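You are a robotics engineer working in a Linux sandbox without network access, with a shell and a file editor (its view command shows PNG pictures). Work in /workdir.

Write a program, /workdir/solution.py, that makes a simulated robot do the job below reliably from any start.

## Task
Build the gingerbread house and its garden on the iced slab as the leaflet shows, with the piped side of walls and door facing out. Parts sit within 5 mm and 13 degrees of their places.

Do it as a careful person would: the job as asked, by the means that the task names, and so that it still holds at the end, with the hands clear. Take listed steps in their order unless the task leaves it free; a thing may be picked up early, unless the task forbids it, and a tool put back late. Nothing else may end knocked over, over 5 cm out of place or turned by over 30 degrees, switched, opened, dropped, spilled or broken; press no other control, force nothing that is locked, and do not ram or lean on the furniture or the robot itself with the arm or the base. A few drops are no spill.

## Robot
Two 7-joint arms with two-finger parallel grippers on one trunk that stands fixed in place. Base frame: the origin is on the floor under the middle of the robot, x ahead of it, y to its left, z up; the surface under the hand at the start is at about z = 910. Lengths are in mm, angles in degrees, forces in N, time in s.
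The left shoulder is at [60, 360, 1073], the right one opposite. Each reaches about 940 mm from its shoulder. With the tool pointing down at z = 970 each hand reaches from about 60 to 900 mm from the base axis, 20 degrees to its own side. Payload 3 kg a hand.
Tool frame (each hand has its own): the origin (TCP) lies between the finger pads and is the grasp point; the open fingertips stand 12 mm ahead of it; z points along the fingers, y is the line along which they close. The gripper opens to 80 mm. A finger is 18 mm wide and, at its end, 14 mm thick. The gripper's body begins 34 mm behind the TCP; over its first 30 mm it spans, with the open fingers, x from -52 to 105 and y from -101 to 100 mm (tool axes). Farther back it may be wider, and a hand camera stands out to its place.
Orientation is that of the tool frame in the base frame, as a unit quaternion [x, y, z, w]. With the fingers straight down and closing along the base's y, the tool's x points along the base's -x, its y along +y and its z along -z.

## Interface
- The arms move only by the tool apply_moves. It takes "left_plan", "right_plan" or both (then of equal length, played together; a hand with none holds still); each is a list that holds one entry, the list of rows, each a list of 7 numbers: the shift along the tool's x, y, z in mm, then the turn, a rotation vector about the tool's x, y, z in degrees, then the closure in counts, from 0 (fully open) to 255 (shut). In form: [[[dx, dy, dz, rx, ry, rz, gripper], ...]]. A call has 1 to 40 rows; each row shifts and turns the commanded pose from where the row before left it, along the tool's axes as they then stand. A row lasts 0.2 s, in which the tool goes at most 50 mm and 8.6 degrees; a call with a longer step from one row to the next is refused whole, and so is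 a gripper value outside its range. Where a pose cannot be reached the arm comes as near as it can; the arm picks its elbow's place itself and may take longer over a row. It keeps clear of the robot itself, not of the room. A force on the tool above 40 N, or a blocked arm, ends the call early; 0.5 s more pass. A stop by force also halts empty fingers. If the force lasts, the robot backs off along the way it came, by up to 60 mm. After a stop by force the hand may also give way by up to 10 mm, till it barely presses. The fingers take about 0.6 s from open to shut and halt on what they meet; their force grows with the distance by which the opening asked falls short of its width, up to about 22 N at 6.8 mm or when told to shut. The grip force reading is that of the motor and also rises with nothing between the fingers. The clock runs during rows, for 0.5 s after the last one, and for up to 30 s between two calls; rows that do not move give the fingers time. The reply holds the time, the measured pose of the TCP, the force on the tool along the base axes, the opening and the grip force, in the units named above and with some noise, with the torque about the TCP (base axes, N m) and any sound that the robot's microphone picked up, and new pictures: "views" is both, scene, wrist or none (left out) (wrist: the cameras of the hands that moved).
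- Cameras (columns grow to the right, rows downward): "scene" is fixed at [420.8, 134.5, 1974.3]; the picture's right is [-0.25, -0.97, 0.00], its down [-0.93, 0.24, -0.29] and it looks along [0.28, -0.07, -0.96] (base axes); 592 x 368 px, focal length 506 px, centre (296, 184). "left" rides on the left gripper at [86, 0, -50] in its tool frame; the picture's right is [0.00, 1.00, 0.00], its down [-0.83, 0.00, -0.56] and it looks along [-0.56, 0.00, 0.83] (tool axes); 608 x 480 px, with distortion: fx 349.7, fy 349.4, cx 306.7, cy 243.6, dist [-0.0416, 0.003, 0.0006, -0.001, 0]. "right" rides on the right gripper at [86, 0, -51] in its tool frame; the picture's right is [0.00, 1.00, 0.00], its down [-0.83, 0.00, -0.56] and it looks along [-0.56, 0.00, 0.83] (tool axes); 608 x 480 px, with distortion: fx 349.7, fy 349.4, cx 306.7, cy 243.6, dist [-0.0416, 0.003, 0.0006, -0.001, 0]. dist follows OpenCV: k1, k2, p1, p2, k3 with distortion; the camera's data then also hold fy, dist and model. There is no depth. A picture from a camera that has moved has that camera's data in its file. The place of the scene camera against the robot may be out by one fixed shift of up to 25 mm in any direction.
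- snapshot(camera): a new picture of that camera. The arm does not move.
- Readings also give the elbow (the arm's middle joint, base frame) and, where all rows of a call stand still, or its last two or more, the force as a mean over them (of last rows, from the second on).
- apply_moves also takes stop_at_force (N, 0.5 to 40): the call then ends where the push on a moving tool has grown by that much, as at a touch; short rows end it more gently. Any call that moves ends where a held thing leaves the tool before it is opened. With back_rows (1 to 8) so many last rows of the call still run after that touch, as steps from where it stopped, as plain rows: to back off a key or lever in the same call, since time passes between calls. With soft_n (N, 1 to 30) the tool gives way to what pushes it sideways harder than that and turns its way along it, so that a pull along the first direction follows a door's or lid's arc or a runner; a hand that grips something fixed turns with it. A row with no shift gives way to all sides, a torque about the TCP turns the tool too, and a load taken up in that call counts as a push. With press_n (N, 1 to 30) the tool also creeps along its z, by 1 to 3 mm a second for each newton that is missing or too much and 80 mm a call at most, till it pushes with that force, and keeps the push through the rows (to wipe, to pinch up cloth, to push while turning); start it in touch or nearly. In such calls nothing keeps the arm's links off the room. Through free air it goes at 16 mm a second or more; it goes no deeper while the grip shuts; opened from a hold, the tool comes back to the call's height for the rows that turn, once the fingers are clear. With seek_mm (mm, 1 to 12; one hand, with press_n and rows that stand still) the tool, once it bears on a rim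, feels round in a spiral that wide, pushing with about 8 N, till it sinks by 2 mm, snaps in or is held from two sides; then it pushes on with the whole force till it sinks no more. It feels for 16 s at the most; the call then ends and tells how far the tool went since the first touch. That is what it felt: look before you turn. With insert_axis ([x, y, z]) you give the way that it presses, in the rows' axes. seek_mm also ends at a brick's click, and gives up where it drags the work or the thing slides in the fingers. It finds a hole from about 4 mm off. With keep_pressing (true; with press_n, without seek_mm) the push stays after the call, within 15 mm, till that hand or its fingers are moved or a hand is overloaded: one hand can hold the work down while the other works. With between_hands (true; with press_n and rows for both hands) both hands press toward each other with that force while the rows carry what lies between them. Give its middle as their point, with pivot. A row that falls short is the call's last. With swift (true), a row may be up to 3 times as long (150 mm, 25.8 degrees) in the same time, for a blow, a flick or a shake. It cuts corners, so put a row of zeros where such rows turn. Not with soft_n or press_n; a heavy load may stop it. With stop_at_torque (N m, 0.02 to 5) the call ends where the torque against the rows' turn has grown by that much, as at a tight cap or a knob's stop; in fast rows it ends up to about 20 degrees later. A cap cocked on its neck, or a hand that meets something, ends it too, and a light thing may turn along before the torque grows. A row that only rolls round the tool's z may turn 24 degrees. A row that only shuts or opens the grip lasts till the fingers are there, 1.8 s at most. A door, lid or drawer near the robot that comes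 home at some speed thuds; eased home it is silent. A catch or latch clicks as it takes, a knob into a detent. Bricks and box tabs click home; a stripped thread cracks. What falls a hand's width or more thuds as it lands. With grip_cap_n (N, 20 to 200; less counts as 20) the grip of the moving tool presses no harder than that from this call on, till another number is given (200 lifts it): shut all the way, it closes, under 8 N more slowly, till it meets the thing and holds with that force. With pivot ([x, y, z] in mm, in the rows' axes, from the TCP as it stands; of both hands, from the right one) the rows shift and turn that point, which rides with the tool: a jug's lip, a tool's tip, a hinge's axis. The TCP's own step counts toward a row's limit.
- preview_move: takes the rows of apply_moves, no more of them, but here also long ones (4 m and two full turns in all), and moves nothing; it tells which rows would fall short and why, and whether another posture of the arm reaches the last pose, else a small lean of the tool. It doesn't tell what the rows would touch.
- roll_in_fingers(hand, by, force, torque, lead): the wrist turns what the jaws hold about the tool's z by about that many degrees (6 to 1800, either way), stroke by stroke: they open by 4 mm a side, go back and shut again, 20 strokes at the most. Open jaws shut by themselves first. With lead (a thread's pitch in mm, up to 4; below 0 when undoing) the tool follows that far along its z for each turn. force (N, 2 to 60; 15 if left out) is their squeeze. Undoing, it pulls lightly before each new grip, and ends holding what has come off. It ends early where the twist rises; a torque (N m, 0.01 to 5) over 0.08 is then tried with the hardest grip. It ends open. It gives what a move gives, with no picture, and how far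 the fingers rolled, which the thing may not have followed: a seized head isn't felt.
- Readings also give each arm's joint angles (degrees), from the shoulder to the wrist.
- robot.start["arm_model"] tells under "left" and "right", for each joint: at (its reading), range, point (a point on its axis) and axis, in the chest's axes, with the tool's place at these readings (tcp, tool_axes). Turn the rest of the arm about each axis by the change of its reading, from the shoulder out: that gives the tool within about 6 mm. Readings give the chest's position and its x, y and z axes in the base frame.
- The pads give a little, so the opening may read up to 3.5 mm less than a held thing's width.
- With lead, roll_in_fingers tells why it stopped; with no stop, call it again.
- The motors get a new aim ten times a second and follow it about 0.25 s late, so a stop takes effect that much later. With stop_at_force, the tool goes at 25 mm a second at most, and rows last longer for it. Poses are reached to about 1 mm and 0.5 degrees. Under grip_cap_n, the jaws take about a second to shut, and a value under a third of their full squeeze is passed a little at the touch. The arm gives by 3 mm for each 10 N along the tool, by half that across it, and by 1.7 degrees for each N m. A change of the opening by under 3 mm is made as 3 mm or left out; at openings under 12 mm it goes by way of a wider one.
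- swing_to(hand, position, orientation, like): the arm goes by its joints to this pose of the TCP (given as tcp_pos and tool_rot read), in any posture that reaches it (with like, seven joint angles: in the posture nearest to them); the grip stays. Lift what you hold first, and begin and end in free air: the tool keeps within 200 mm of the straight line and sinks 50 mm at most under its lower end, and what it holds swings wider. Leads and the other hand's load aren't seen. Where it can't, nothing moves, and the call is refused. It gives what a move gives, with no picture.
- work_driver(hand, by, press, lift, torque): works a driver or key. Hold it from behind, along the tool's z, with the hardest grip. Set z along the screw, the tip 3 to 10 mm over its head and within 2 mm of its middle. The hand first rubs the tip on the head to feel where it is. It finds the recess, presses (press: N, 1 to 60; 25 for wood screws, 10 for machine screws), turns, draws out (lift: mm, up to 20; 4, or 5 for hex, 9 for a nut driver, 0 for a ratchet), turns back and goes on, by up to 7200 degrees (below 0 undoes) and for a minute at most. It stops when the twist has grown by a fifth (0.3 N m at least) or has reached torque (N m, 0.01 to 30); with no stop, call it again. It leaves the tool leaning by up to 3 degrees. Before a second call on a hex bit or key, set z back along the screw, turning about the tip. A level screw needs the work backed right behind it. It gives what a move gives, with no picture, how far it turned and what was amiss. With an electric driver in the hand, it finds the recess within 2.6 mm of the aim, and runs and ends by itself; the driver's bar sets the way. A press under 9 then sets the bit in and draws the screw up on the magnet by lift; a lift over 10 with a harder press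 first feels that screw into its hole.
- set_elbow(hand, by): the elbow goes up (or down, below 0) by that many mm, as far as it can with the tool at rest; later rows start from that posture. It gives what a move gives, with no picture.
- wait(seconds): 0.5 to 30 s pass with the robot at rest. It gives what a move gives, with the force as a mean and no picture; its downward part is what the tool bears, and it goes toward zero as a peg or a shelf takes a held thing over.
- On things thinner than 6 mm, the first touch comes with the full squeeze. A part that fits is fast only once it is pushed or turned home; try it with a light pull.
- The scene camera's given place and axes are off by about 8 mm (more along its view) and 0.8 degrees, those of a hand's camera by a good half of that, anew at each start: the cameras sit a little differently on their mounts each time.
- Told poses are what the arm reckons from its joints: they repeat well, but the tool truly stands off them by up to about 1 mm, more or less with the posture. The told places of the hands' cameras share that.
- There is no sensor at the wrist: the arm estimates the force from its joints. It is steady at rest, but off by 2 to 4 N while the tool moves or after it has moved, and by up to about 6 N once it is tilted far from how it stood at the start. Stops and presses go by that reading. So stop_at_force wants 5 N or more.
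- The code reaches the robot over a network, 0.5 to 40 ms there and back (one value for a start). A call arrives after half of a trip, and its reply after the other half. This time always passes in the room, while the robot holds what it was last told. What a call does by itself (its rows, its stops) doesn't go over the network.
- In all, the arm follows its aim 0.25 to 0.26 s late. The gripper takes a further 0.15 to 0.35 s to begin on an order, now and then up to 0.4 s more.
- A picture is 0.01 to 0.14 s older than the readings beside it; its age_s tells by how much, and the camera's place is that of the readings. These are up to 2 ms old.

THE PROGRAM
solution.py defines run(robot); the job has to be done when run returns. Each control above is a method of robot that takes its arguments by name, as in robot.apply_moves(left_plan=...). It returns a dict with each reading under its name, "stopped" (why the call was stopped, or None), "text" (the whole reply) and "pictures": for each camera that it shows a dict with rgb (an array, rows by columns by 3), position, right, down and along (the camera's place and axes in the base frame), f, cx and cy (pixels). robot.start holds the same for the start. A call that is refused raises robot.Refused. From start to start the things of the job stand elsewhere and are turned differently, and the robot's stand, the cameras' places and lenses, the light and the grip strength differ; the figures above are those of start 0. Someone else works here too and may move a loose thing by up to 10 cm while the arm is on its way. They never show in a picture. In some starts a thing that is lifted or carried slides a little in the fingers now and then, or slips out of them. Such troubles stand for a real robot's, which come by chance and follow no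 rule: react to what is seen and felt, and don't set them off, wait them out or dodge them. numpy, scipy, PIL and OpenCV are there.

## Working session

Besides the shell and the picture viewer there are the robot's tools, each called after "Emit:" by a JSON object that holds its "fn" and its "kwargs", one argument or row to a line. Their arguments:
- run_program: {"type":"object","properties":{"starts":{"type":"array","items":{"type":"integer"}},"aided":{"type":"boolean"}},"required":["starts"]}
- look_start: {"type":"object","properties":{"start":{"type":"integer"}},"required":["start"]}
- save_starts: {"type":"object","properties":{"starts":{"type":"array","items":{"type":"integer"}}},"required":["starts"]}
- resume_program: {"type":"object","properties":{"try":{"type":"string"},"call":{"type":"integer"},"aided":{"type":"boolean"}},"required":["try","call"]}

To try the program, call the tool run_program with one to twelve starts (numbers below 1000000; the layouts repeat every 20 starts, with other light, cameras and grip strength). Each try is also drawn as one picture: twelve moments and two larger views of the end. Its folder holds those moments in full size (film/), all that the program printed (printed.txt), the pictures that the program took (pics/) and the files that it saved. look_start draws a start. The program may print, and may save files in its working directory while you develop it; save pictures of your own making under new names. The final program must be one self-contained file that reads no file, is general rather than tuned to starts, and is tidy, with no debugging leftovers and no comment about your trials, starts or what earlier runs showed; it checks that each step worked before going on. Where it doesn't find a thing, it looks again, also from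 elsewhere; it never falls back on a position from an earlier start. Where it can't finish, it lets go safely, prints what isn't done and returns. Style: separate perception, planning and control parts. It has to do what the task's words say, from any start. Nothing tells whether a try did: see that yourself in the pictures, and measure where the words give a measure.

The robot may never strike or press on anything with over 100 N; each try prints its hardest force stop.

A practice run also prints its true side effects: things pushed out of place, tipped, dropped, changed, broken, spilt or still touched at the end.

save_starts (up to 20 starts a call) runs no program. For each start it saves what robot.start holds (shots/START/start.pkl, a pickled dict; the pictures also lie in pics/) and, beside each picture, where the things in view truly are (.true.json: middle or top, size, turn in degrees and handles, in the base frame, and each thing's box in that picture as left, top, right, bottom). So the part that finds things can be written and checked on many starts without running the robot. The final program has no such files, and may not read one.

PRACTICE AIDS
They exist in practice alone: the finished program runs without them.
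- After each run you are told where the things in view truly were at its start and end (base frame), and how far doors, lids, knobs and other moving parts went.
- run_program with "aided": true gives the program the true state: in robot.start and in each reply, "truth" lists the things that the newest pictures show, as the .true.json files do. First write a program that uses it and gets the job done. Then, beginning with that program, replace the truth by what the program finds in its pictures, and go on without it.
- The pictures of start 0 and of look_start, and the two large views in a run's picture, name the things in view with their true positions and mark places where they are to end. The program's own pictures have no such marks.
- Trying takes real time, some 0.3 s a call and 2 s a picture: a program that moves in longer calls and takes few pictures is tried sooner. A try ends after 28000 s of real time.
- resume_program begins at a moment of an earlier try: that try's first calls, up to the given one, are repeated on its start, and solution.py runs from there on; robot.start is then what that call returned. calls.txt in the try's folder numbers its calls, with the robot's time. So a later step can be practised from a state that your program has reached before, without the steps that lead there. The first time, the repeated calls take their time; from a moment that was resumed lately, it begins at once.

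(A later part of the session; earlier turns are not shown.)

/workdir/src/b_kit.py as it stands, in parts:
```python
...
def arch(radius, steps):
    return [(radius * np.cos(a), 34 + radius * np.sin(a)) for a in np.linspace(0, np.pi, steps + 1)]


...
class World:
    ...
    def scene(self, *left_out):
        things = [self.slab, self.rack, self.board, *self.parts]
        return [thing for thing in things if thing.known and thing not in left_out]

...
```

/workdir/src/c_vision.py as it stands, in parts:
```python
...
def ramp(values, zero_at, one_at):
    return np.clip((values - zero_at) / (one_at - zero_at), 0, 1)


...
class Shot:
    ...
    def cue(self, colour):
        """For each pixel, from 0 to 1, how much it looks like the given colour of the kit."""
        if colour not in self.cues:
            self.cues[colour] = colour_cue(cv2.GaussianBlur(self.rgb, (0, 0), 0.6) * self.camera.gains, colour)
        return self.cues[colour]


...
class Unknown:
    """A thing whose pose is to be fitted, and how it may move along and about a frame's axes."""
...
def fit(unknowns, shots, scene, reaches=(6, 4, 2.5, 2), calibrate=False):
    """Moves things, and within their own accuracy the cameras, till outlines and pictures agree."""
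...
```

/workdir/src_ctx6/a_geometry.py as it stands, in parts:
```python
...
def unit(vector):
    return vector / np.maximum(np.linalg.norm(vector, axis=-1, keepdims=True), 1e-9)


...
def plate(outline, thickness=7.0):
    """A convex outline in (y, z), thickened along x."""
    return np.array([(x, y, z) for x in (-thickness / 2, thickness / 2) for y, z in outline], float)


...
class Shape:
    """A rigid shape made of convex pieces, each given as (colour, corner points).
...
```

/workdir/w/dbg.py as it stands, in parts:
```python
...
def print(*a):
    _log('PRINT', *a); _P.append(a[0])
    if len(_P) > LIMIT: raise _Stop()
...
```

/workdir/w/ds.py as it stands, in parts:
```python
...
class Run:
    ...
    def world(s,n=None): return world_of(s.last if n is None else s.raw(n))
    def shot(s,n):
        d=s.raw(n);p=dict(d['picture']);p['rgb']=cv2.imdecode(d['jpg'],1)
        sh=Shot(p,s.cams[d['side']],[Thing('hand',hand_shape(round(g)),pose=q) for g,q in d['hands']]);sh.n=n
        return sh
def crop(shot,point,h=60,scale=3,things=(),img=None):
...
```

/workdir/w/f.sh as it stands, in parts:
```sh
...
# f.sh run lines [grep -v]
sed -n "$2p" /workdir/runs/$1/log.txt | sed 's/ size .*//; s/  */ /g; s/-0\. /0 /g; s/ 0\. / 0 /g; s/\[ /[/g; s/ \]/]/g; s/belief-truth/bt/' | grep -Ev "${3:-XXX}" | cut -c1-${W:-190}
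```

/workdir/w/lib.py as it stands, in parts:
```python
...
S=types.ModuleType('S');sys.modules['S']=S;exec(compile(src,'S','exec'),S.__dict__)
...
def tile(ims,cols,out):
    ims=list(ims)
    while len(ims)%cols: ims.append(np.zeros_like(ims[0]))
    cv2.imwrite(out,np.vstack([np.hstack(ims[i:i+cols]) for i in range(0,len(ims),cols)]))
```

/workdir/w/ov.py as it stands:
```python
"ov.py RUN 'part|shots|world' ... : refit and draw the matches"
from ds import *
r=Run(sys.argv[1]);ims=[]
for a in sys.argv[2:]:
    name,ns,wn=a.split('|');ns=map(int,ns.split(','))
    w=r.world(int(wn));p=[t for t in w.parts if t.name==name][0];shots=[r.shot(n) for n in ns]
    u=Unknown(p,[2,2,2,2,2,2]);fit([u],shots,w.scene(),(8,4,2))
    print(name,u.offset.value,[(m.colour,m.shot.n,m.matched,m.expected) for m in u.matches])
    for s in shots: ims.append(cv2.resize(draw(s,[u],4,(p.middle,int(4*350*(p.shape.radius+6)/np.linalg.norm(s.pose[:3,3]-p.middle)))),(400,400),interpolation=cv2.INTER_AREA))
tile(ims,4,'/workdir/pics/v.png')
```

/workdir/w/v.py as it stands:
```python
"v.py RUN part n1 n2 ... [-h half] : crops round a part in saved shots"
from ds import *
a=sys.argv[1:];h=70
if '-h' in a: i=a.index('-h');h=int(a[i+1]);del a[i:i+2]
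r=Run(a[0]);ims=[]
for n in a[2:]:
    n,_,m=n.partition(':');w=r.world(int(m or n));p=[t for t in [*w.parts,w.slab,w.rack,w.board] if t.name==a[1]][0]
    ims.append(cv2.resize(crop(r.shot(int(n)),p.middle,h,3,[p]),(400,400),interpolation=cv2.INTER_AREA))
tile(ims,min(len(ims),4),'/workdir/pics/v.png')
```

```bash
cd /workdir && grep -Ev "fit \[|opening|feel" runs/018_start107/log.txt | sed 's/ size .*//; s/  */ /g; s/belief-truth/bt/' | cut -c1-250 | head -120
```

```text
[181 1s] ===== set in the left side wall
[185 2s] recognise [69, 70] left side wall 0.97 203/210 158/188 135/142 135/142 [716.66 430.59 949.16] x [ 1. 0.07 -0. ] z [0. 0. 1.] bt [ 0.66 -0.41 -0.84]
[185 3s] plan left side wall | left g0.0 c0.0 gap25 at[ 0. 0. 43.] z[-0. -0. -1.] | left g0.0 c0.0 gap25 at[ 0. 0. 43.] z[ 0. -0. -1.]
[201 4s] DROP at [ 717.58 182.36 1042.3 ]
[202 4s] TEXT ['heard: thud']
[202 4s] PRINT Setback (lowering the left side wall): forced drop.
[206 4s] holds left False (7,) 79.6 0.1
[206 4s] PRINT Setback (set in the left side wall): it slipped out of the fingers.
[206 4s] ===== set in the left side wall
[212 7s] recognise [73, 74, 75] left side wall 0.84 21/270 18/285 15/309 211/256 213/255 213/255 211/365 209/372 211/373 71/297 215/256 212/366 211/372 [734.6 210.68 917.64] x [ 0.01 -0.18 0.98] z [-0.16 0.97 0.18] bt [ 1.6 0.68 -2.36]
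[228 10s] IN PLACE plain gable True [0.28 0.21] [ 0.16 -0.23 -0.04] bt [0.49 0.15 0.46]
[228 12s] IN PLACE star gable True [0.54 0.3 ] [-0.5 0.12 -0.15] bt [-0.15 0.24 0.35]
[234 15s] recognise [82, 83, 84] left side wall 0.82 203/258 215/261 215/263 207/258 213/261 214/259 206/375 205/376 210/379 73/264 207/257 209/379 213/377 [734.09 210.22 918.18] x [ 0.01 -0.2 0.98] z [-0.17 0.96 0.2 ] bt [ 1.09 0.22 -1.82]
[234 16s] plan left side wall NONE
[234 19s] plan left side wall | left g3.2 c2.5 gap80 at[11.62 0. 15.59] z[-0.05 0.45 -0.89] | left g3.2 c5.0 gap80 at[11.62 0. 15.59] z[ 0.21 -0.87 -0.45] | right g3.2 c5.0 gap74 at[-11.62 -35.59 28. ] z[-0.31 0.94 0.11] | right g3.2 c0.0 gap74 at[-1
[251 20s] measured in hand [ 0.91 -0.89 -1.71 0.28 0.43 -0.19] bt [-0.64 0.16 -0.61]
[254 28s] measured in hand [ 0.63 -0.63 -1.8 0.33 -0.02 -0.08] bt [-0.58 -0.03 -0.18]
[280 31s] recognise [90, 91, 92] left side wall 0.96 385/401 384/401 385/401 384/401 243/274 245/274 296/401 384/401 119/324 90/332 298/401 245/274 242/274 [ 580.77 -309.64 924.46] x [ 0. -0. -1.] z [ 0. -1. 0.] bt [ 0.77 0.36 -0.54]
[280 32s] plan left side wall | right g3.7 c1.8 gap74 at[-12.59 -28.21 28. ] z[ 0.5 -0. -0.87] | right g3.7 c1.4 gap74 at[-12.59 -28.21 28. ] z[ 0.05 0.76 -0.65] | left g0.5 c1.4 gap25 at[ 0. 0. 48.] z[ 0.03 -0.75 -0.67] | left g0.5 c1.6 gap25 at[ 0.
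[300 34s] measured [ 63.7 -203.33 86.66 -54.28 -1.9 136.25] in hand [-0.58 -0.08 -0.7 0.14 0.09 0.1 ] bt [ 0.43 0.66 -0.39]
[303 34s] measured [ 63.69 -203.12 86.43 -54.06 -1.96 136.49] in hand [-0.64 -0.31 -0.63 -0.03 0.21 -0.02] bt [ 0.41 0.57 -0.55]
[326 36s] measured [-1.84 0.12 90.57 -0.06 0.46 -0.01] in hand [ 0.4 -0.57 -0.38 0.04 -0.24 -0.02] bt [ 0.28 0.52 -0.43]
[329 36s] measured [-0.07 0.28 69.5 0.06 -0.17 0.12] in hand [ 0.56 -0.47 -0.05 -0.04 -0.12 -0.15] bt [ 0.38 -0. -0.5 ]
[342 37s] measured [-0.52 -0.58 10.48 -0.82 0.61 0.03] in hand [ 0.47 -0.25 0.21 0.06 -0.87 -0.06] bt [ 0.12 0.07 -0.52]
[349 37s] measured [-0.19 0.43 10.91 -0.15 -0.12 0.12] in hand [ 0.43 -0.4 0.19 0.32 -0.79 -0.33] bt [-0.27 0.15 -0.09]
[357 38s] measured [ 0.81 0.14 0.24 0.07 -0.57 -0.22] in hand [ 0.45 -0.26 0.25 -0.04 -0.8 -0. ] bt [ 0.3 -0.65 0.24]
[366 38s] IN PLACE left side wall True [0.44 0.57] [ 0.03 -0.32 -0.31] bt [ 0.22 -0.35 -0.31]
[366 38s] ===== set in the right side wall
[370 39s] recognise [111, 112] right side wall 0.98 206/211 163/195 139/143 139/143 [671.65 427.51 949.3 ] x [ 1. 0.07 -0.01] z [ 0.01 -0. 1. ] bt [ 0.65 -0.49 -0.7 ]
[370 40s] plan right side wall | left g0.0 c0.0 gap25 at[ 0. 0. 43.] z[-0.01 0. -1. ] | left g0.0 c0.0 gap25 at[ 0. 0. 43.] z[ 0. -0. -1.]
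[389 41s] measured [ 1.48 -4.1 90.51 -0.64 -0.3 0.41] in hand [-0.69 0.49 0.4 -0.18 -0.64 -0.37] bt [0.17 0.35 0.51]
[396 42s] measured [-0.32 -0.28 70.38 -0.39 0.08 0.26] in hand [-0.89 0.43 0.31 -0.27 -0.73 -0.22] bt [ 0.4 -0.11 0.38]
[409 42s] measured [-0.22 0.03 11.77 0.19 0.18 0.44] in hand [-0.65 0.32 0.12 -0.28 -0.84 -0.39] bt [ 0.61 -0.04 0.77]
[417 43s] measured [-0.61 -0.27 0.74 -0.2 0.31 -0.01] in hand [-0.5 0.12 -0.34 -0.16 -0.77 -0.4 ] bt [-0.44 -0.18 0.74]
[426 43s] IN PLACE right side wall True [0.56 0.31] [ 0.5 -0.24 0.05] bt [-0.18 0.06 0.05]
[426 43s] ===== set in the chimney
[430 44s] recognise [125, 126] chimney 0.83 294/354 251/377 [ 667.46 -354.61 977.74] x [ 1. -0. -0.] z [ 0. -0. 1.] bt [0.46 0.39 0.74]
[430 44s] plan chimney | right g0.0 c0.0 gap40 at[ 0. 0. 92.] z[-0. 0. -1.] | right g0.0 c0.0 gap40 at[ 0. 0. 92.] z[ 0. -0. -1.]
[445 45s] DROP at [ 688.95 -238.43 1053. ]
[446 45s] PRINT Setback (lowering the chimney): forced drop.
[450 45s] holds right False (22,) 80.0 0.1
[450 45s] PRINT Setback (set in the chimney): it slipped out of the fingers.
[450 45s] ===== set in the chimney
[456 49s] recognise [129, 130, 131] chimney 0.57 12/130 9/132 24/228 202/359 205/358 199/354 46/345 36/274 40/287 197/354 [ 733.28 -214.07 932.21] x [ 0.01 0.01 -1. ] z [-1. 0.01 -0.01] bt [-21.72 0.93 -0.79]
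[456 63s] recognise [129, 130, 131] chimney 0.90 204/361 338/374 337/374 333/371 137/476 332/371 118/498 334/373 204/358 263/344 [ 755.99 -214.49 932.64] x [ 0. 0. -1.] z [ 1. -0.01 0. ] bt [ 0.99 0.51 -0.36]
[469 66s] IN PLACE plain gable True [0.25 0.23] [ 0.04 -0.24 -0.05] bt [0.39 0.15 0.45]
[469 68s] IN PLACE star gable True [0.73 0.19] [-0.66 0.12 -0.3 ] bt [-0.27 0.23 0.2 ]
[469 69s] IN PLACE left side wall True [0.5 0.38] [-0.26 -0.32 -0.28] bt [ 0.05 -0.09 -0.28]
[469 70s] IN PLACE right side wall True [0.51 0.76] [ 0.18 -0.47 0.02] bt [-0.41 -0.21 0.02]
[475 74s] recognise [138, 139, 140] chimney 0.91 427/469 424/468 110/325 423/469 424/468 280/386 67/366 33/373 38/341 293/368 [ 755.52 -214.33 933.4 ] x [-0. 0.01 -1. ] z [ 1. -0.01 -0. ] bt [0.52 0.67 0.4 ]
[475 74s] plan chimney NONE
[475 75s] plan chimney NONE
[475 75s] PRINT Setback (set in the chimney): no hand can take it as it lies.
[475 75s] ===== set in the chimney
[481 79s] recognise [141, 142, 143] chimney 0.90 424/472 426/472 165/400 423/471 424/472 295/428 43/398 56/425 55/295 302/383 [ 755.72 -214.45 933.33] x [-0. 0. -1.] z [ 1. -0.01 -0. ] bt [0.72 0.55 0.33]
[494 82s] IN PLACE plain gable True [0.27 0.19] [ 0.1 -0.23 -0.09] bt [0.44 0.11 0.41]
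[494 84s] IN PLACE star gable True [0.73 0.21] [-0.65 0.13 -0.3 ] bt [-0.28 0.18 0.2 ]
[494 85s] IN PLACE left side wall True [0.65 0.18] [-0.2 -0.41 -0.47] bt [ 0.1 -0.23 -0.47]
[494 86s] IN PLACE right side wall True [0.53 0.64] [ 0.2 -0.49 -0.06] bt [-0.4 -0.29 -0.06]
[500 90s] recognise [150, 151, 152] chimney 0.89 415/466 394/445 130/345 415/467 415/466 278/404 37/304 48/330 30/297 283/371 [ 755.49 -214.36 933.39] x [-0. 0.01 -1. ] z [ 1. -0.01 -0. ] bt [0.49 0.64 0.39]
[500 90s] plan chimney NONE
[500 91s] plan chimney NONE
[500 91s] PRINT Setback (set in the chimney): no hand can take it as it lies.
[500 91s] ===== set in the chimney
[506 95s] recognise [153, 154, 155] chimney 0.90 418/469 425/472 161/377 418/469 418/469 282/424 49/434 52/298 46/364 307/391 [ 755.81 -214.46 933.38] x [-0. 0. -1.] z [ 1. -0.01 -0. ] bt [0.81 0.54 0.38]
[519 98s] IN PLACE plain gable True [0.28 0.18] [ 0.12 -0.24 -0.08] bt [0.52 0.13 0.42]
[519 99s] IN PLACE star gable True [0.73 0.17] [-0.68 0.14 -0.22] bt [-0.25 0.23 0.28]
[519 100s] IN PLACE left side wall True [0.44 0.46] [-0.23 -0.33 -0.18] bt [ 0.12 -0.12 -0.18]
[519 102s] IN PLACE right side wall True [0.56 0.89] [ 0.21 -0.52 0.02] bt [-0.33 -0.28 0.02]
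[525 106s] recognise [162, 163, 164] chimney 0.89 413/468 372/411 104/323 415/468 413/466 279/389 63/335 73/348 45/386 281/370 [ 755.59 -214.44 933.32] x [-0. 0.01 -1. ] z [ 1. -0.01 -0. ] bt [0.59 0.56 0.32]
[525 106s] plan chimney NONE
[525 107s] plan chimney NONE
[525 107s] PRINT Setback (set in the chimney): no hand can take it as it lies.
[525 107s] PRINT FAILED set in the chimney
[525 107s] ===== set in the door
[531 108s] recognise [165, 166] door 0.75 107/142 70/137 46/97 63/80 [665.94 291.8 946.39] x [1. 0.08 0.01] z [-0.01 0. 1. ] bt [ 0.94 -0.2 -0.61]
[531 109s] plan door | left g3.0 c0.4 gap50 at[-7.5 0. 27. ] z[ 0.27 0.02 -0.96] | left g3.0 c1.5 gap50 at[-7.5 0. 27. ] z[ 0.26 -0.01 -0.97]
[546 111s] DROP at [631.91 104.31 985.52]
[547 111s] PRINT Setback (lowering the door): forced drop.
[551 111s] holds left False (32,) 79.6 0.0
[551 111s] PRINT Setback (set in the door): it slipped out of the fingers.
[551 111s] ===== set in the door
[557 113s] recognise [169, 170, 171] door 0.62 65/180 42/107 51/213 136/219 81/122 136/219 22/156 11/138 29/180 47/306 73/188 65/157 90/138 [631.22 104.78 952.2 ] x [ 1. 0.01 -0.01] z [ 0.01 -0. 1. ] bt [ 0.22 -0.22 -0.8 ]
[557 124s] recognise [169, 170, 171] door 0.66 141/214 140/216 140/215 139/234 80/144 82/139 57/154 103/207 55/149 70/187 61/154 79/122 [631.37 104.73 951.98] x [ 1. 0.01 -0.01] z [ 0.01 -0. 1. ] bt [ 0.37 -0.27 -1.02]
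[570 127s] IN PLACE plain gable True [0.26 0.21] [ 0.05 -0.25 -0.06] bt [0.39 0.15 0.44]
[570 128s] IN PLACE star gable True [0.75 0.14] [-0.7 0.11 -0.23] bt [-0.34 0.23 0.27]
[570 129s] IN PLACE left side wall True [0.52 0.22] [-0.22 -0.37 -0.29] bt [ 0.08 -0.13 -0.29]
[570 130s] IN PLACE right side wall True [0.58 0.86] [ 0.17 -0.56 -0. ] bt [-0.44 -0.29 -0. ]
[570 131s] IN PLACE chimney False [177.82 89.12] [ 31.95 -169.95 -41.42] bt [-0.01 1.49 1.08]
[574 132s] recognise [178, 179] chimney 0.85 299/350 206/271 [ 755.77 -214.37 933.41] x [-0. 0. -1.] z [ 1. -0.01 -0. ] bt [0.77 0.63 0.41]
[574 132s] plan chimney NONE
[574 133s] plan chimney NONE
[574 133s] PRINT Setback (set in the door): no hand can take it as it lies.
[574 133s] ===== set in the door
[580 136s] recognise [180, 181, 182] door 0.65 141/216 50/150 88/284 138/218 81/125 138/219 25/172 43/158 35/198 46/304 74/192 69/163 88/145 [631.39 104.55 951.94] x [ 1. 0.01 -0. ] z [0. 0. 1.] bt [ 0.39 -0.45 -1.06]
[580 146s] recognise [180, 181, 182] door 0.66 140/213 139/223 138/220 84/151 137/230 94/245 69/152 72/191 74/209 74/193 67/164 88/145 [631.41 104.55 951.93] x [ 1. 0.01 -0. ] z [0. 0. 1.] bt [ 0.41 -0.45 -1.07]
[593 149s] IN PLACE plain gable True [0.26 0.18] [ 0.08 -0.23 -0.09] bt [0.29 0.07 0.41]
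[593 150s] IN PLACE star gable True [0.72 0.24] [-0.68 0.13 -0.22] bt [-0.44 0.16 0.28]
[593 151s] IN PLACE left side wall True [0.5 0.22] [-0.23 -0.33 -0.3 ] bt [-0.06 -0.18 -0.3 ]
[593 152s] IN PLACE right side wall True [0.59 0.84] [ 0.15 -0.57 -0.01] bt [-0.58 -0.4 -0.01]
[593 154s] IN PLACE chimney False [178.63 89.64] [ 32.18 -170.64 -41.93] bt [0.1 0.72 0.57]
[597 154s] recognise [189, 190] chimney 0.86 301/351 209/268 [ 755.75 -214.45 933.37] x [-0. 0.01 -1. ] z [ 1. -0.01 -0. ] bt [0.75 0.55 0.37]
[597 155s] plan chimney NONE
[597 155s] plan chimney NONE
[597 155s] PRINT Setback (set in the door): no hand can take it as it lies.
[597 155s] ===== set in the door
[603 158s] recognise [191, 192, 193] door 0.65 144/220 47/147 79/282 144/222 83/125 144/220 32/174 43/171 33/197 50/303 78/180 71/171 93/144 [631.41 104.51 951.97] x [1. 0.01 0. ] z [-0. -0. 1.] bt [ 0.41 -0.49 -1.03]
[603 168s] recognise [191, 192, 193] door 0.65 142/221 138/222 140/225 143/220 88/143 84/133 88/233 88/139 70/184 78/181 70/172 94/144 [631.42 104.5 951.97] x [1. 0.01 0. ] z [-0. 0. 1.] bt [ 0.42 -0.5 -1.03]
[616 171s] IN PLACE plain gable True [0.27 0.18] [ 0.07 -0.26 -0.04] bt [0.44 0.02 0.46]
[616 172s] IN PLACE star gable True [0.76 0.27] [-0.74 0.09 -0.14] bt [-0.34 0.1 0.36]
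[616 173s] IN PLACE left side wall True [0.44 0.57] [-0.25 -0.33 -0.15] bt [ 0.08 -0.21 -0.15]
[616 174s] IN PLACE right side wall True [0.56 0.69] [ 0.2 -0.52 -0.03] bt [-0.38 -0.38 -0.03]
[616 175s] IN PLACE chimney False [178.54 89.36] [ 32.24 -170.55 -41.81] bt [0.31 0.76 0.69]
[620 176s] recognise [200, 201] chimney 0.86 291/337 202/264 [ 755.9 -214.37 933.11] x [ 0. 0. -1.] z [ 1. -0.01 0. ] bt [0.9 0.63 0.11]
[620 176s] plan chimney NONE
[620 177s] plan chimney NONE
[620 177s] PRINT Setback (set in the door): no hand can take it as it lies.
[620 177s] PRINT FAILED set in the door
[620 177s] END 1234.1
```

```bash
cd /workdir/w && python v.py 018_start107 chimney 138:141 139:141 140:141 -h 170 && cp ../pics/v.png ../pics/v1.png && python ov.py 018_start107 'door|169,170,171|172' 'door|165,166|167'
```

```text
door [-0.12  0.03  0.14  0.06  0.13 -0.07] [('cocoa', 169, 25, 40), ('cocoa', 170, 35, 43), ('cocoa', 171, 21, 47), ('piping', 169, 18, 25), ('piping', 170, 34, 43), ('piping', 171, 2, 20)]
door [-0.    0.02  0.01  0.06 -0.01  0.08] [('cocoa', 165, 31, 44), ('cocoa', 166, 28, 41), ('piping', 165, 22, 23), ('piping', 166, 26, 36)]
```

View /workdir/pics/v1.png

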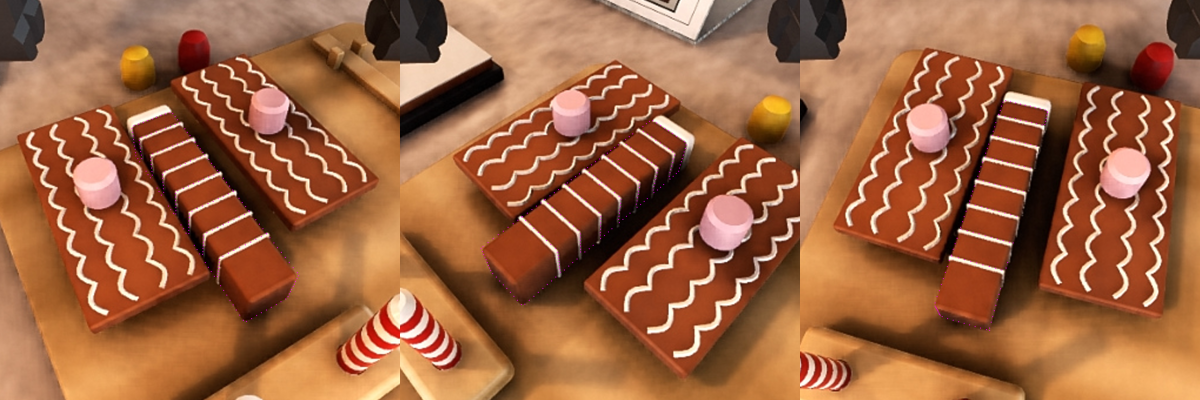

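View /workdir/pics/v.png

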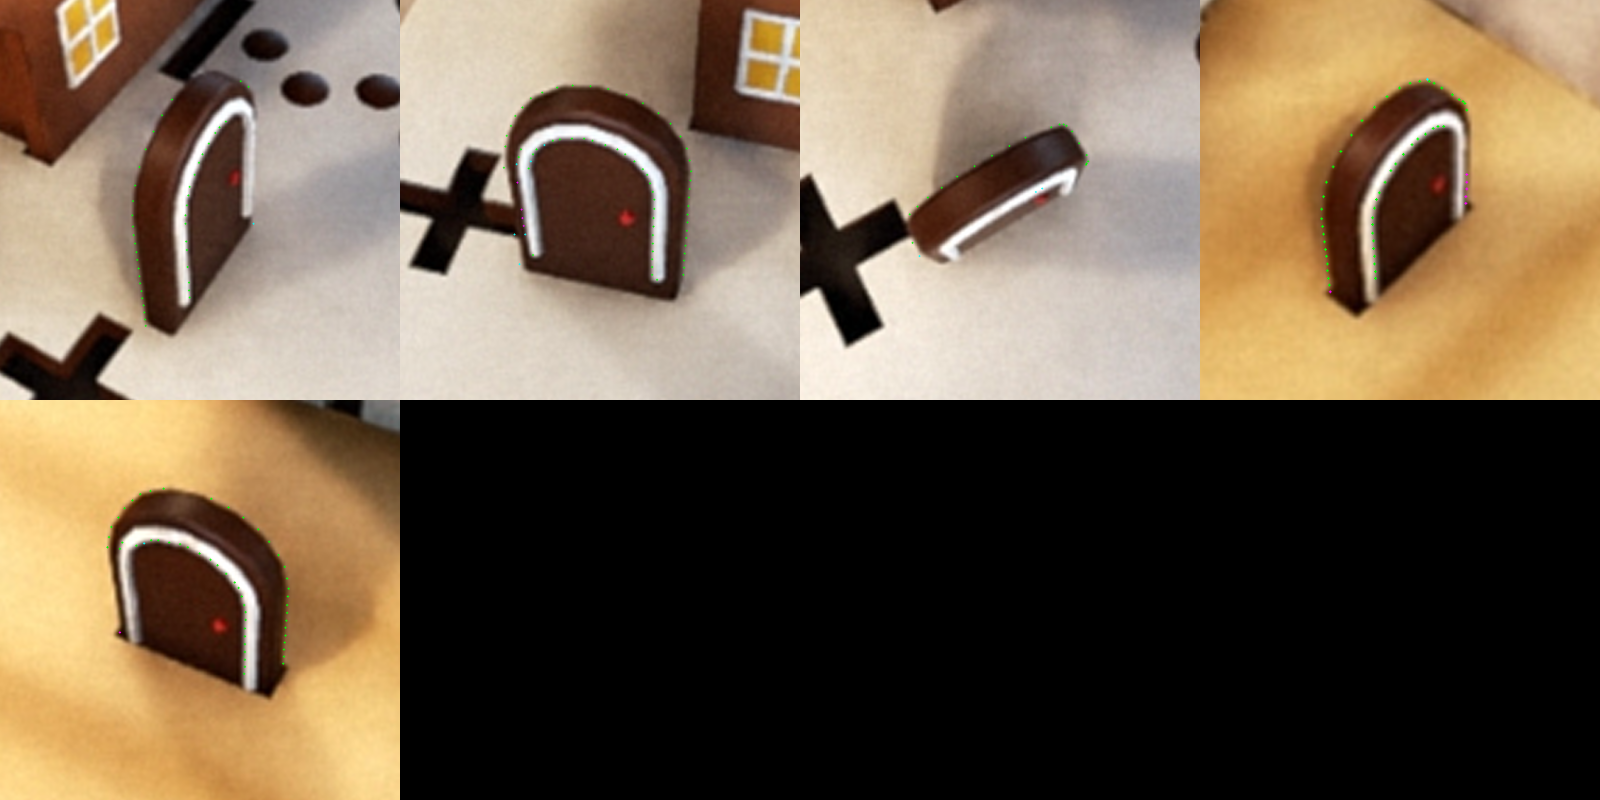

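```bash
cd /workdir/w && python -c "import mujoco" 2>&1 | tail -1; which gcc cc g++ clang; cat > t34.py <<'E'
from ds import *
ims=[]
for run,ns,wn in(('018_start107',(169,171,165),172),('016_start106',(126,128),129),('015_start85',(205,),207),('017_start111',(132,),134),('015_start60',(122,),123)):
    r=Run(run)
    for n in ns:
        w=r.world(167 if n==165 else wn);p=w.parts[5];s=r.shot(n)
        a=crop(s,p.middle,55,3,[p]);b=crop(s,p.middle,55,3,[],s.cue('cocoa'));ims.append(np.vstack([a,b]))
        print(run,n,np.percentile(s.rgb.mean(2),[50,90]))
tile(ims,4,'/workdir/pics/v.png')
E
python t34.py
```

```text
018_start107 169 [158.67 222.  ]
018_start107 171 [167.33 222.67]
018_start107 165 [175.33 210.33]
016_start106 126 [173.33 209.33]
016_start106 128 [158.67 204.33]
015_start85 205 [153.67 190.33]
017_start111 132 [160.   191.33]
015_start60 122 [179.67 215.33]which: no gcc in (/usr/local/sbin:/usr/local/bin:/usr/sbin:/usr/bin:/sbin:/bin)
which: no cc in (/usr/local/sbin:/usr/local/bin:/usr/sbin:/usr/bin:/sbin:/bin)
which: no g++ in (/usr/local/sbin:/usr/local/bin:/usr/sbin:/usr/bin:/sbin:/bin)
which: no clang in (/usr/local/sbin:/usr/local/bin:/usr/sbin:/usr/bin:/sbin:/bin)
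```

View /workdir/pics/v.png

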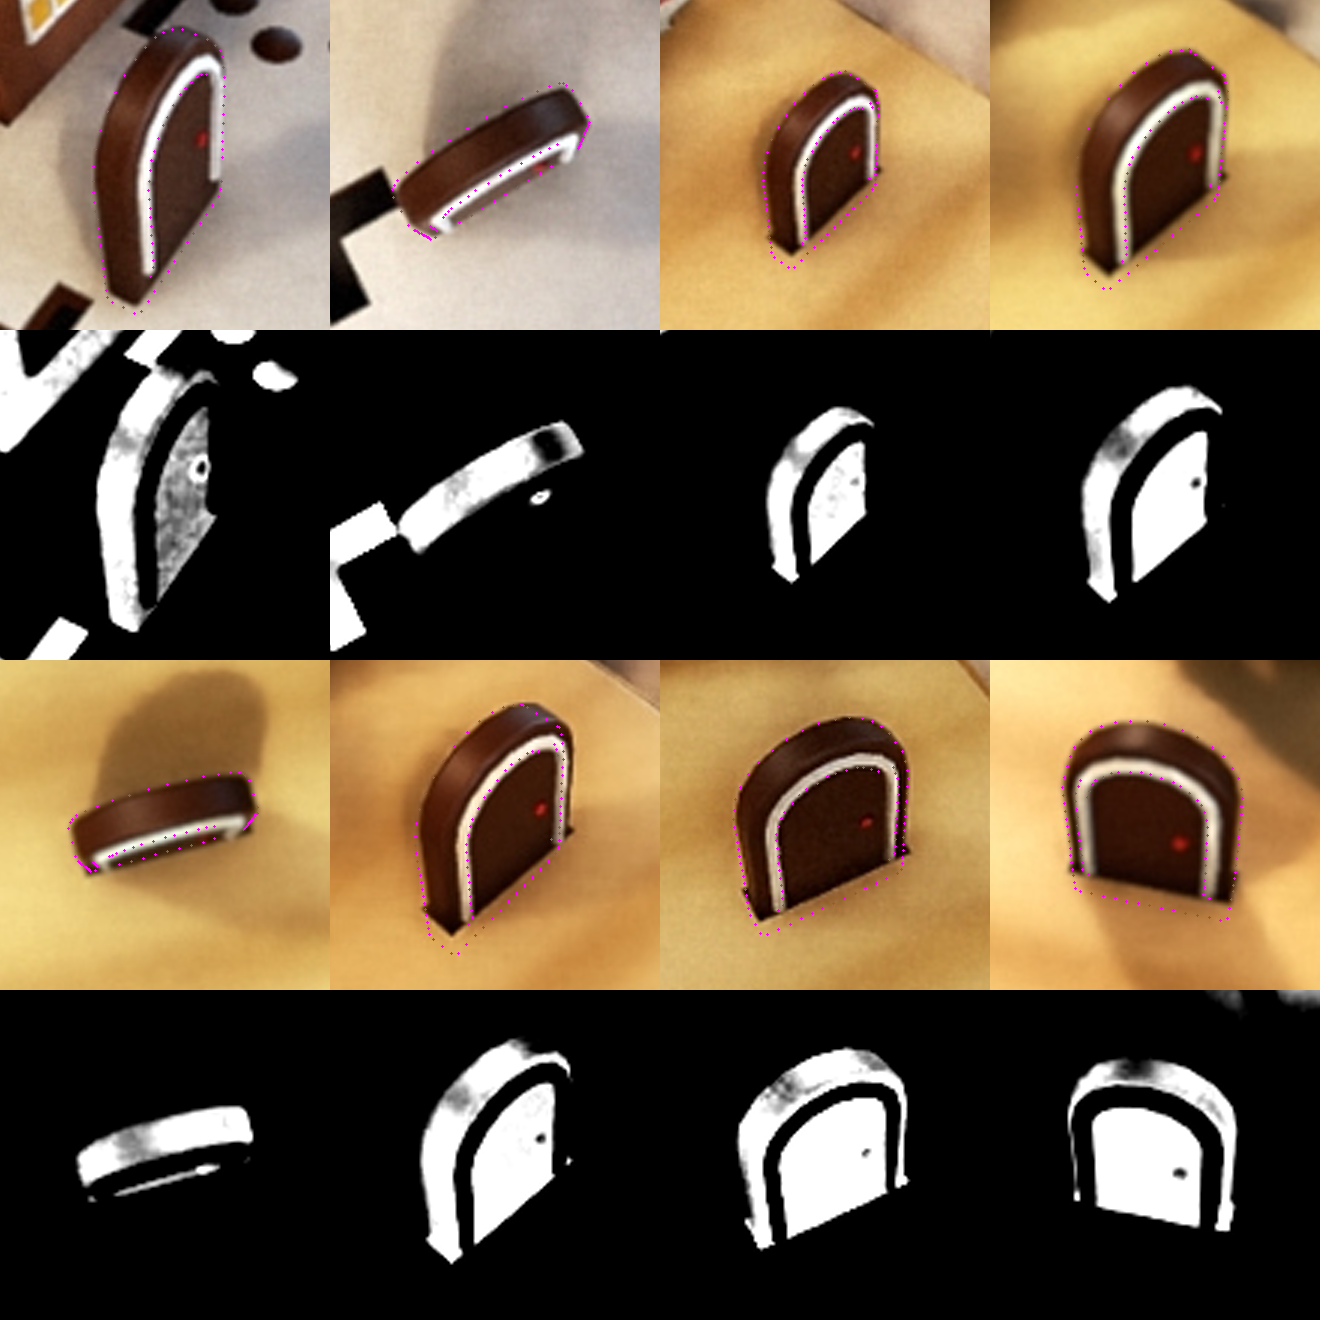

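```bash
cd /workdir/w && python -c "import mujoco; print(mujoco.__version__)"; cat > t35.py <<'E'
from ds import *
data=[]
for run,ns,wn in(('018_start107',(169,170,171),172),('018_start107',(165,166),167),('016_start106',(126,127,128),129),('015_start85',(205,206),207),('017_start111',(132,133),134),('015_start60',(121,122),123)):
    r=Run(run);data.append((r,ns,wn))
orig=S.colour_cue
def mk(hi,lo):
    def cue(rgb,colour):
        if colour not in('cocoa','piping'): return orig(rgb,colour)
        c=np.maximum(orig(rgb,'brown'),ramp(rgb.mean(2),hi,lo));return c if colour=='cocoa' else 1-c
    return cue
def door(rad,w,h):
    def bd(a,b):
        aside=unit(np.subtract(b,a))[::-1]*[w/2,-w/2]
        return 'piping',plate([a-aside,a+aside,b+aside,b-aside],h)-[3.4+h/2,0,0]
    return Shape([("cocoa", plate([(16, 0), (-16, 0)] + arch(16, 8)))]+[bd(*e) for e in itertools.pairwise([(rad, 9), *arch(rad, 6), (-rad, 9)])],0.9)
for hi,lo in((55,30),(85,50),(110,65)):
  S.colour_cue=mk(hi,lo)
  for rad,wd,h in((12.2,2.2,.7),(12.2,2.6,1.2),(12.2,2.6,1.8),(12.2,3,1.4),(12.5,2.8,1.4)):
    sh=door(rad,wd,h);out=[]
    for r,ns,wn in data:
        w=r.world(wn);p=w.parts[5];p.shape=sh;u=Unknown(p,[3]*6);fit([u],[r.shot(n) for n in ns],w.scene(),(4,2));out.append(f'{u.matched}/{u.expected}={u.support:.2f}')
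    print(hi,lo,rad,wd,h,*out)
E
python t35.py
```

```text
3.10.0
55 30 12.2 2.2 0.7 138/222=0.62 108/144=0.75 138/209=0.66 100/144=0.69 126/140=0.90 107/136=0.79
55 30 12.2 2.6 1.2 131/196=0.67 108/125=0.86 137/182=0.75 88/131=0.67 111/130=0.85 97/130=0.75
55 30 12.2 2.6 1.8 109/192=0.57 80/125=0.64 106/170=0.62 70/124=0.56 85/119=0.71 76/132=0.58
55 30 12.2 3 1.4 114/201=0.57 96/123=0.78 113/170=0.66 73/125=0.58 87/121=0.72 80/134=0.60
55 30 12.5 2.8 1.4 135/198=0.68 106/123=0.86 133/174=0.76 88/122=0.72 106/122=0.87 98/133=0.74
85 50 12.2 2.2 0.7 164/213=0.77 121/143=0.85 164/213=0.77 121/142=0.85 130/141=0.92 129/136=0.95
85 50 12.2 2.6 1.2 155/196=0.79 117/127=0.92 154/187=0.82 114/131=0.87 113/130=0.87 121/130=0.93
85 50 12.2 2.6 1.8 121/189=0.64 89/124=0.72 120/167=0.72 81/124=0.65 85/120=0.71 98/132=0.74
85 50 12.2 3 1.4 134/200=0.67 103/123=0.84 134/178=0.75 85/124=0.69 88/122=0.72 97/134=0.72
85 50 12.5 2.8 1.4 152/196=0.78 112/124=0.90 153/175=0.87 100/121=0.83 104/122=0.85 113/130=0.87
110 65 12.2 2.2 0.7 172/213=0.81 130/142=0.92 177/211=0.84 135/145=0.93 131/143=0.92 130/136=0.96
110 65 12.2 2.6 1.2 163/197=0.83 124/127=0.98 174/195=0.89 127/135=0.94 112/130=0.86 122/130=0.94
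110 65 12.2 2.6 1.8 128/194=0.66 93/122=0.76 121/173=0.70 88/124=0.71 85/120=0.71 99/132=0.75
110 65 12.2 3 1.4 144/200=0.72 110/124=0.89 141/179=0.79 97/125=0.78 87/122=0.71 101/134=0.75
110 65 12.5 2.8 1.4 159/196=0.81 117/124=0.94 164/176=0.93 116/122=0.95 104/122=0.85 114/129=0.88
```

```bash
cd /workdir/w && cat t14.py; echo ------; cat t25.py
```

```text
"offline planning over layouts"
from lib import *
from cam import start,truth
class A: pass
def world_true(i):
    w=World();T={t['name']:t for t in truth(i)}
    def P(n,sh): t=T[n];return shift(*t['centre'])@turn(z=t['yaw']+90)@shift(*-sh.middle)
    w.slab.pose=P('iced cake slab',SLAB);w.backdrop.pose=w.slab.pose
    w.rack.pose=P('plain gable wall',GABLE);w.board.pose=P('gingerbread chimney',CHIMNEY)
    for p in w.parts:
        if p.home is not None: p.carrier,p.local=p.tray,p.home
    t=T['wafer roll'];w.parts[8].pose=shift(*t['centre'])@turn(z=t['yaw']+90)@turn(y=90)@shift(z=-56)
    for k,p in enumerate(w.parts[11:14]): p.carrier=w.board;p.local=shift(-70,30+55*k)
    arms=[]
    for s in('left','right'):
        a=A();a.side=s;st=start(i);a.shoulder=np.add(st["chest position"],st["arm_model"][s]["point"][0]);arms.append(a)
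    return w,arms
def show(pl): return 'NONE' if pl is None else pl[0].arm.side[0]+('H' if len(pl)>2 else '')+f'{pl[0].grip.cost+pl[0].cost+pl[-1].cost:.1f}'
def plan(w,arms,p,target):
    src=source_of(w,p)
    return plan_transfer(arms,src,target) or plan_handover(arms,src,target,apply(w.slab.pose,(-200,0,100)),HeightMap(w.scene()+[w.backdrop],22,TABLE+50))
def drawn(w,arms,o):
    for tray,pt,reach in((w.slab,(42,0,0),765),(w.rack,(0,0,0),780)):
        oth=[x for x in w.scene(tray) if x.carrier is not tray]
        m=plan_draw(tray,arms[0].shoulder,pt,reach,oth);o.append(f'{m[:2]} r{footprint_room(tray,oth,m):.0f}');tray.pose=shift(*m)@tray.pose
if __name__=='__main__':
  for i in map(int,sys.argv[1:]):
    w,arms=world_true(i);t=time.time();o=[]
    wf=w.parts[8]
    c=apply(inverse(w.slab.pose)@wf.pose,wf.shape.corners)[:,:2]
    if ((c>[-330,-170])&(c<[120,170])).all(1).any():
        tr=plan(w,arms,wf,parking_for(w,wf,wf.kind.rests[0],False));o.append('park '+show(tr))
        if tr: wf.pose=tr[-1].part
    drawn(w,arms,o)
    for p in w.parts:
        tr=plan(w,arms,p,seat_of(w,p));o.append(show(tr));p.carrier=w.slab;p.local=p.seat
    print(i,*o,f'{time.time()-t:.0f}s',flush=True)
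------
"offline: recovery plans for parts lying flat at random places"
from t14 import *
rng=np.random.default_rng(int(sys.argv[1]))
for name in sys.argv[2:]:
  for trial in range(6):
    i=int(rng.integers(20));w,arms=world_true(i);drawn(w,arms,[])
    p=[q for q in w.parts if name in q.name][0]
    w.parts[8].pose=w.board.pose@shift(108,0,11)@turn(y=90)@shift(z=-56)
    for q in w.parts[:w.parts.index(p)]: q.carrier=w.slab;q.local=q.seat
    a,b=p.middle,apply(w.slab.pose@p.seat,p.shape.middle)
    others=[t for t in w.scene(p)];pts=np.vstack([apply(t.pose,t.shape.cloud) for t in others])
    for _ in range(3000):
        c=a+unit(b-a)*rng.uniform(60,270)+rng.normal(0,40,3);o=turn(z=rng.uniform(0,360))@p.kind.rests[rng.integers(1,len(p.kind.rests)) if len(p.kind.rests)>1 else 0]
        base=rng.choice([TABLE,TABLE+12,TABLE+18,TABLE+20]);c[2]=base+resting_height(p.shape,o)
        pose=placed_at(c,o)@shift(*-p.shape.middle)
        d=p.shape.distance(apply(inverse(pose),pts[np.linalg.norm(pts-c,axis=1)<p.shape.radius+10])).min(initial=9)
        under=min(t.shape.distance(apply(inverse(t.pose),[[c[0],c[1],base-1]]))[0] for t in (w.slab,w.rack,w.board))
        inside=min(t.shape.distance(apply(inverse(t.pose)@pose,p.shape.cloud)).min() for t in others if np.linalg.norm(t.middle-c)<t.shape.radius+p.shape.radius) if d>-.3 and any(np.linalg.norm(t.middle-c)<t.shape.radius+p.shape.radius for t in others) else 0
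        if inside>-.3 and d>-0.3 and (base==TABLE or under<0) and c[2]-resting_height(p.shape,o)>TABLE-1 and (base>TABLE or under>0): break
    p.carrier=None;p.pose=pose;t=time.time()
    o=[]
    for k in range(4):
        pl=plan(w,arms,p,seat_of(w,p))
        if pl: o.append(show(pl));break
        for rest in [r for r in p.kind.rests if resting_height(p.shape,r)<15]:
            pl=plan(w,arms,p,parking_for(w,p,rest))
            if pl: o.append('park:'+show(pl)+str(pl[-1].part[:2,3].round()));p.pose=shift(z=-1)@pl[-1].part;break
        else:
            d=plan_drag(arms,w,p)
            if not d: o.append('STUCK');break
            o.append(f'drag:{d[0].side[0]}{d[2][:2].round()}');p.pose=settled(p,shift(*d[2])@p.pose,[w.slab,w.rack,w.board])
    else: o.append('LOOP')
    print(p.name,i,apply(inverse(w.slab.pose),c).round(),*o,f'{time.time()-t:.0f}s',flush=True)
```

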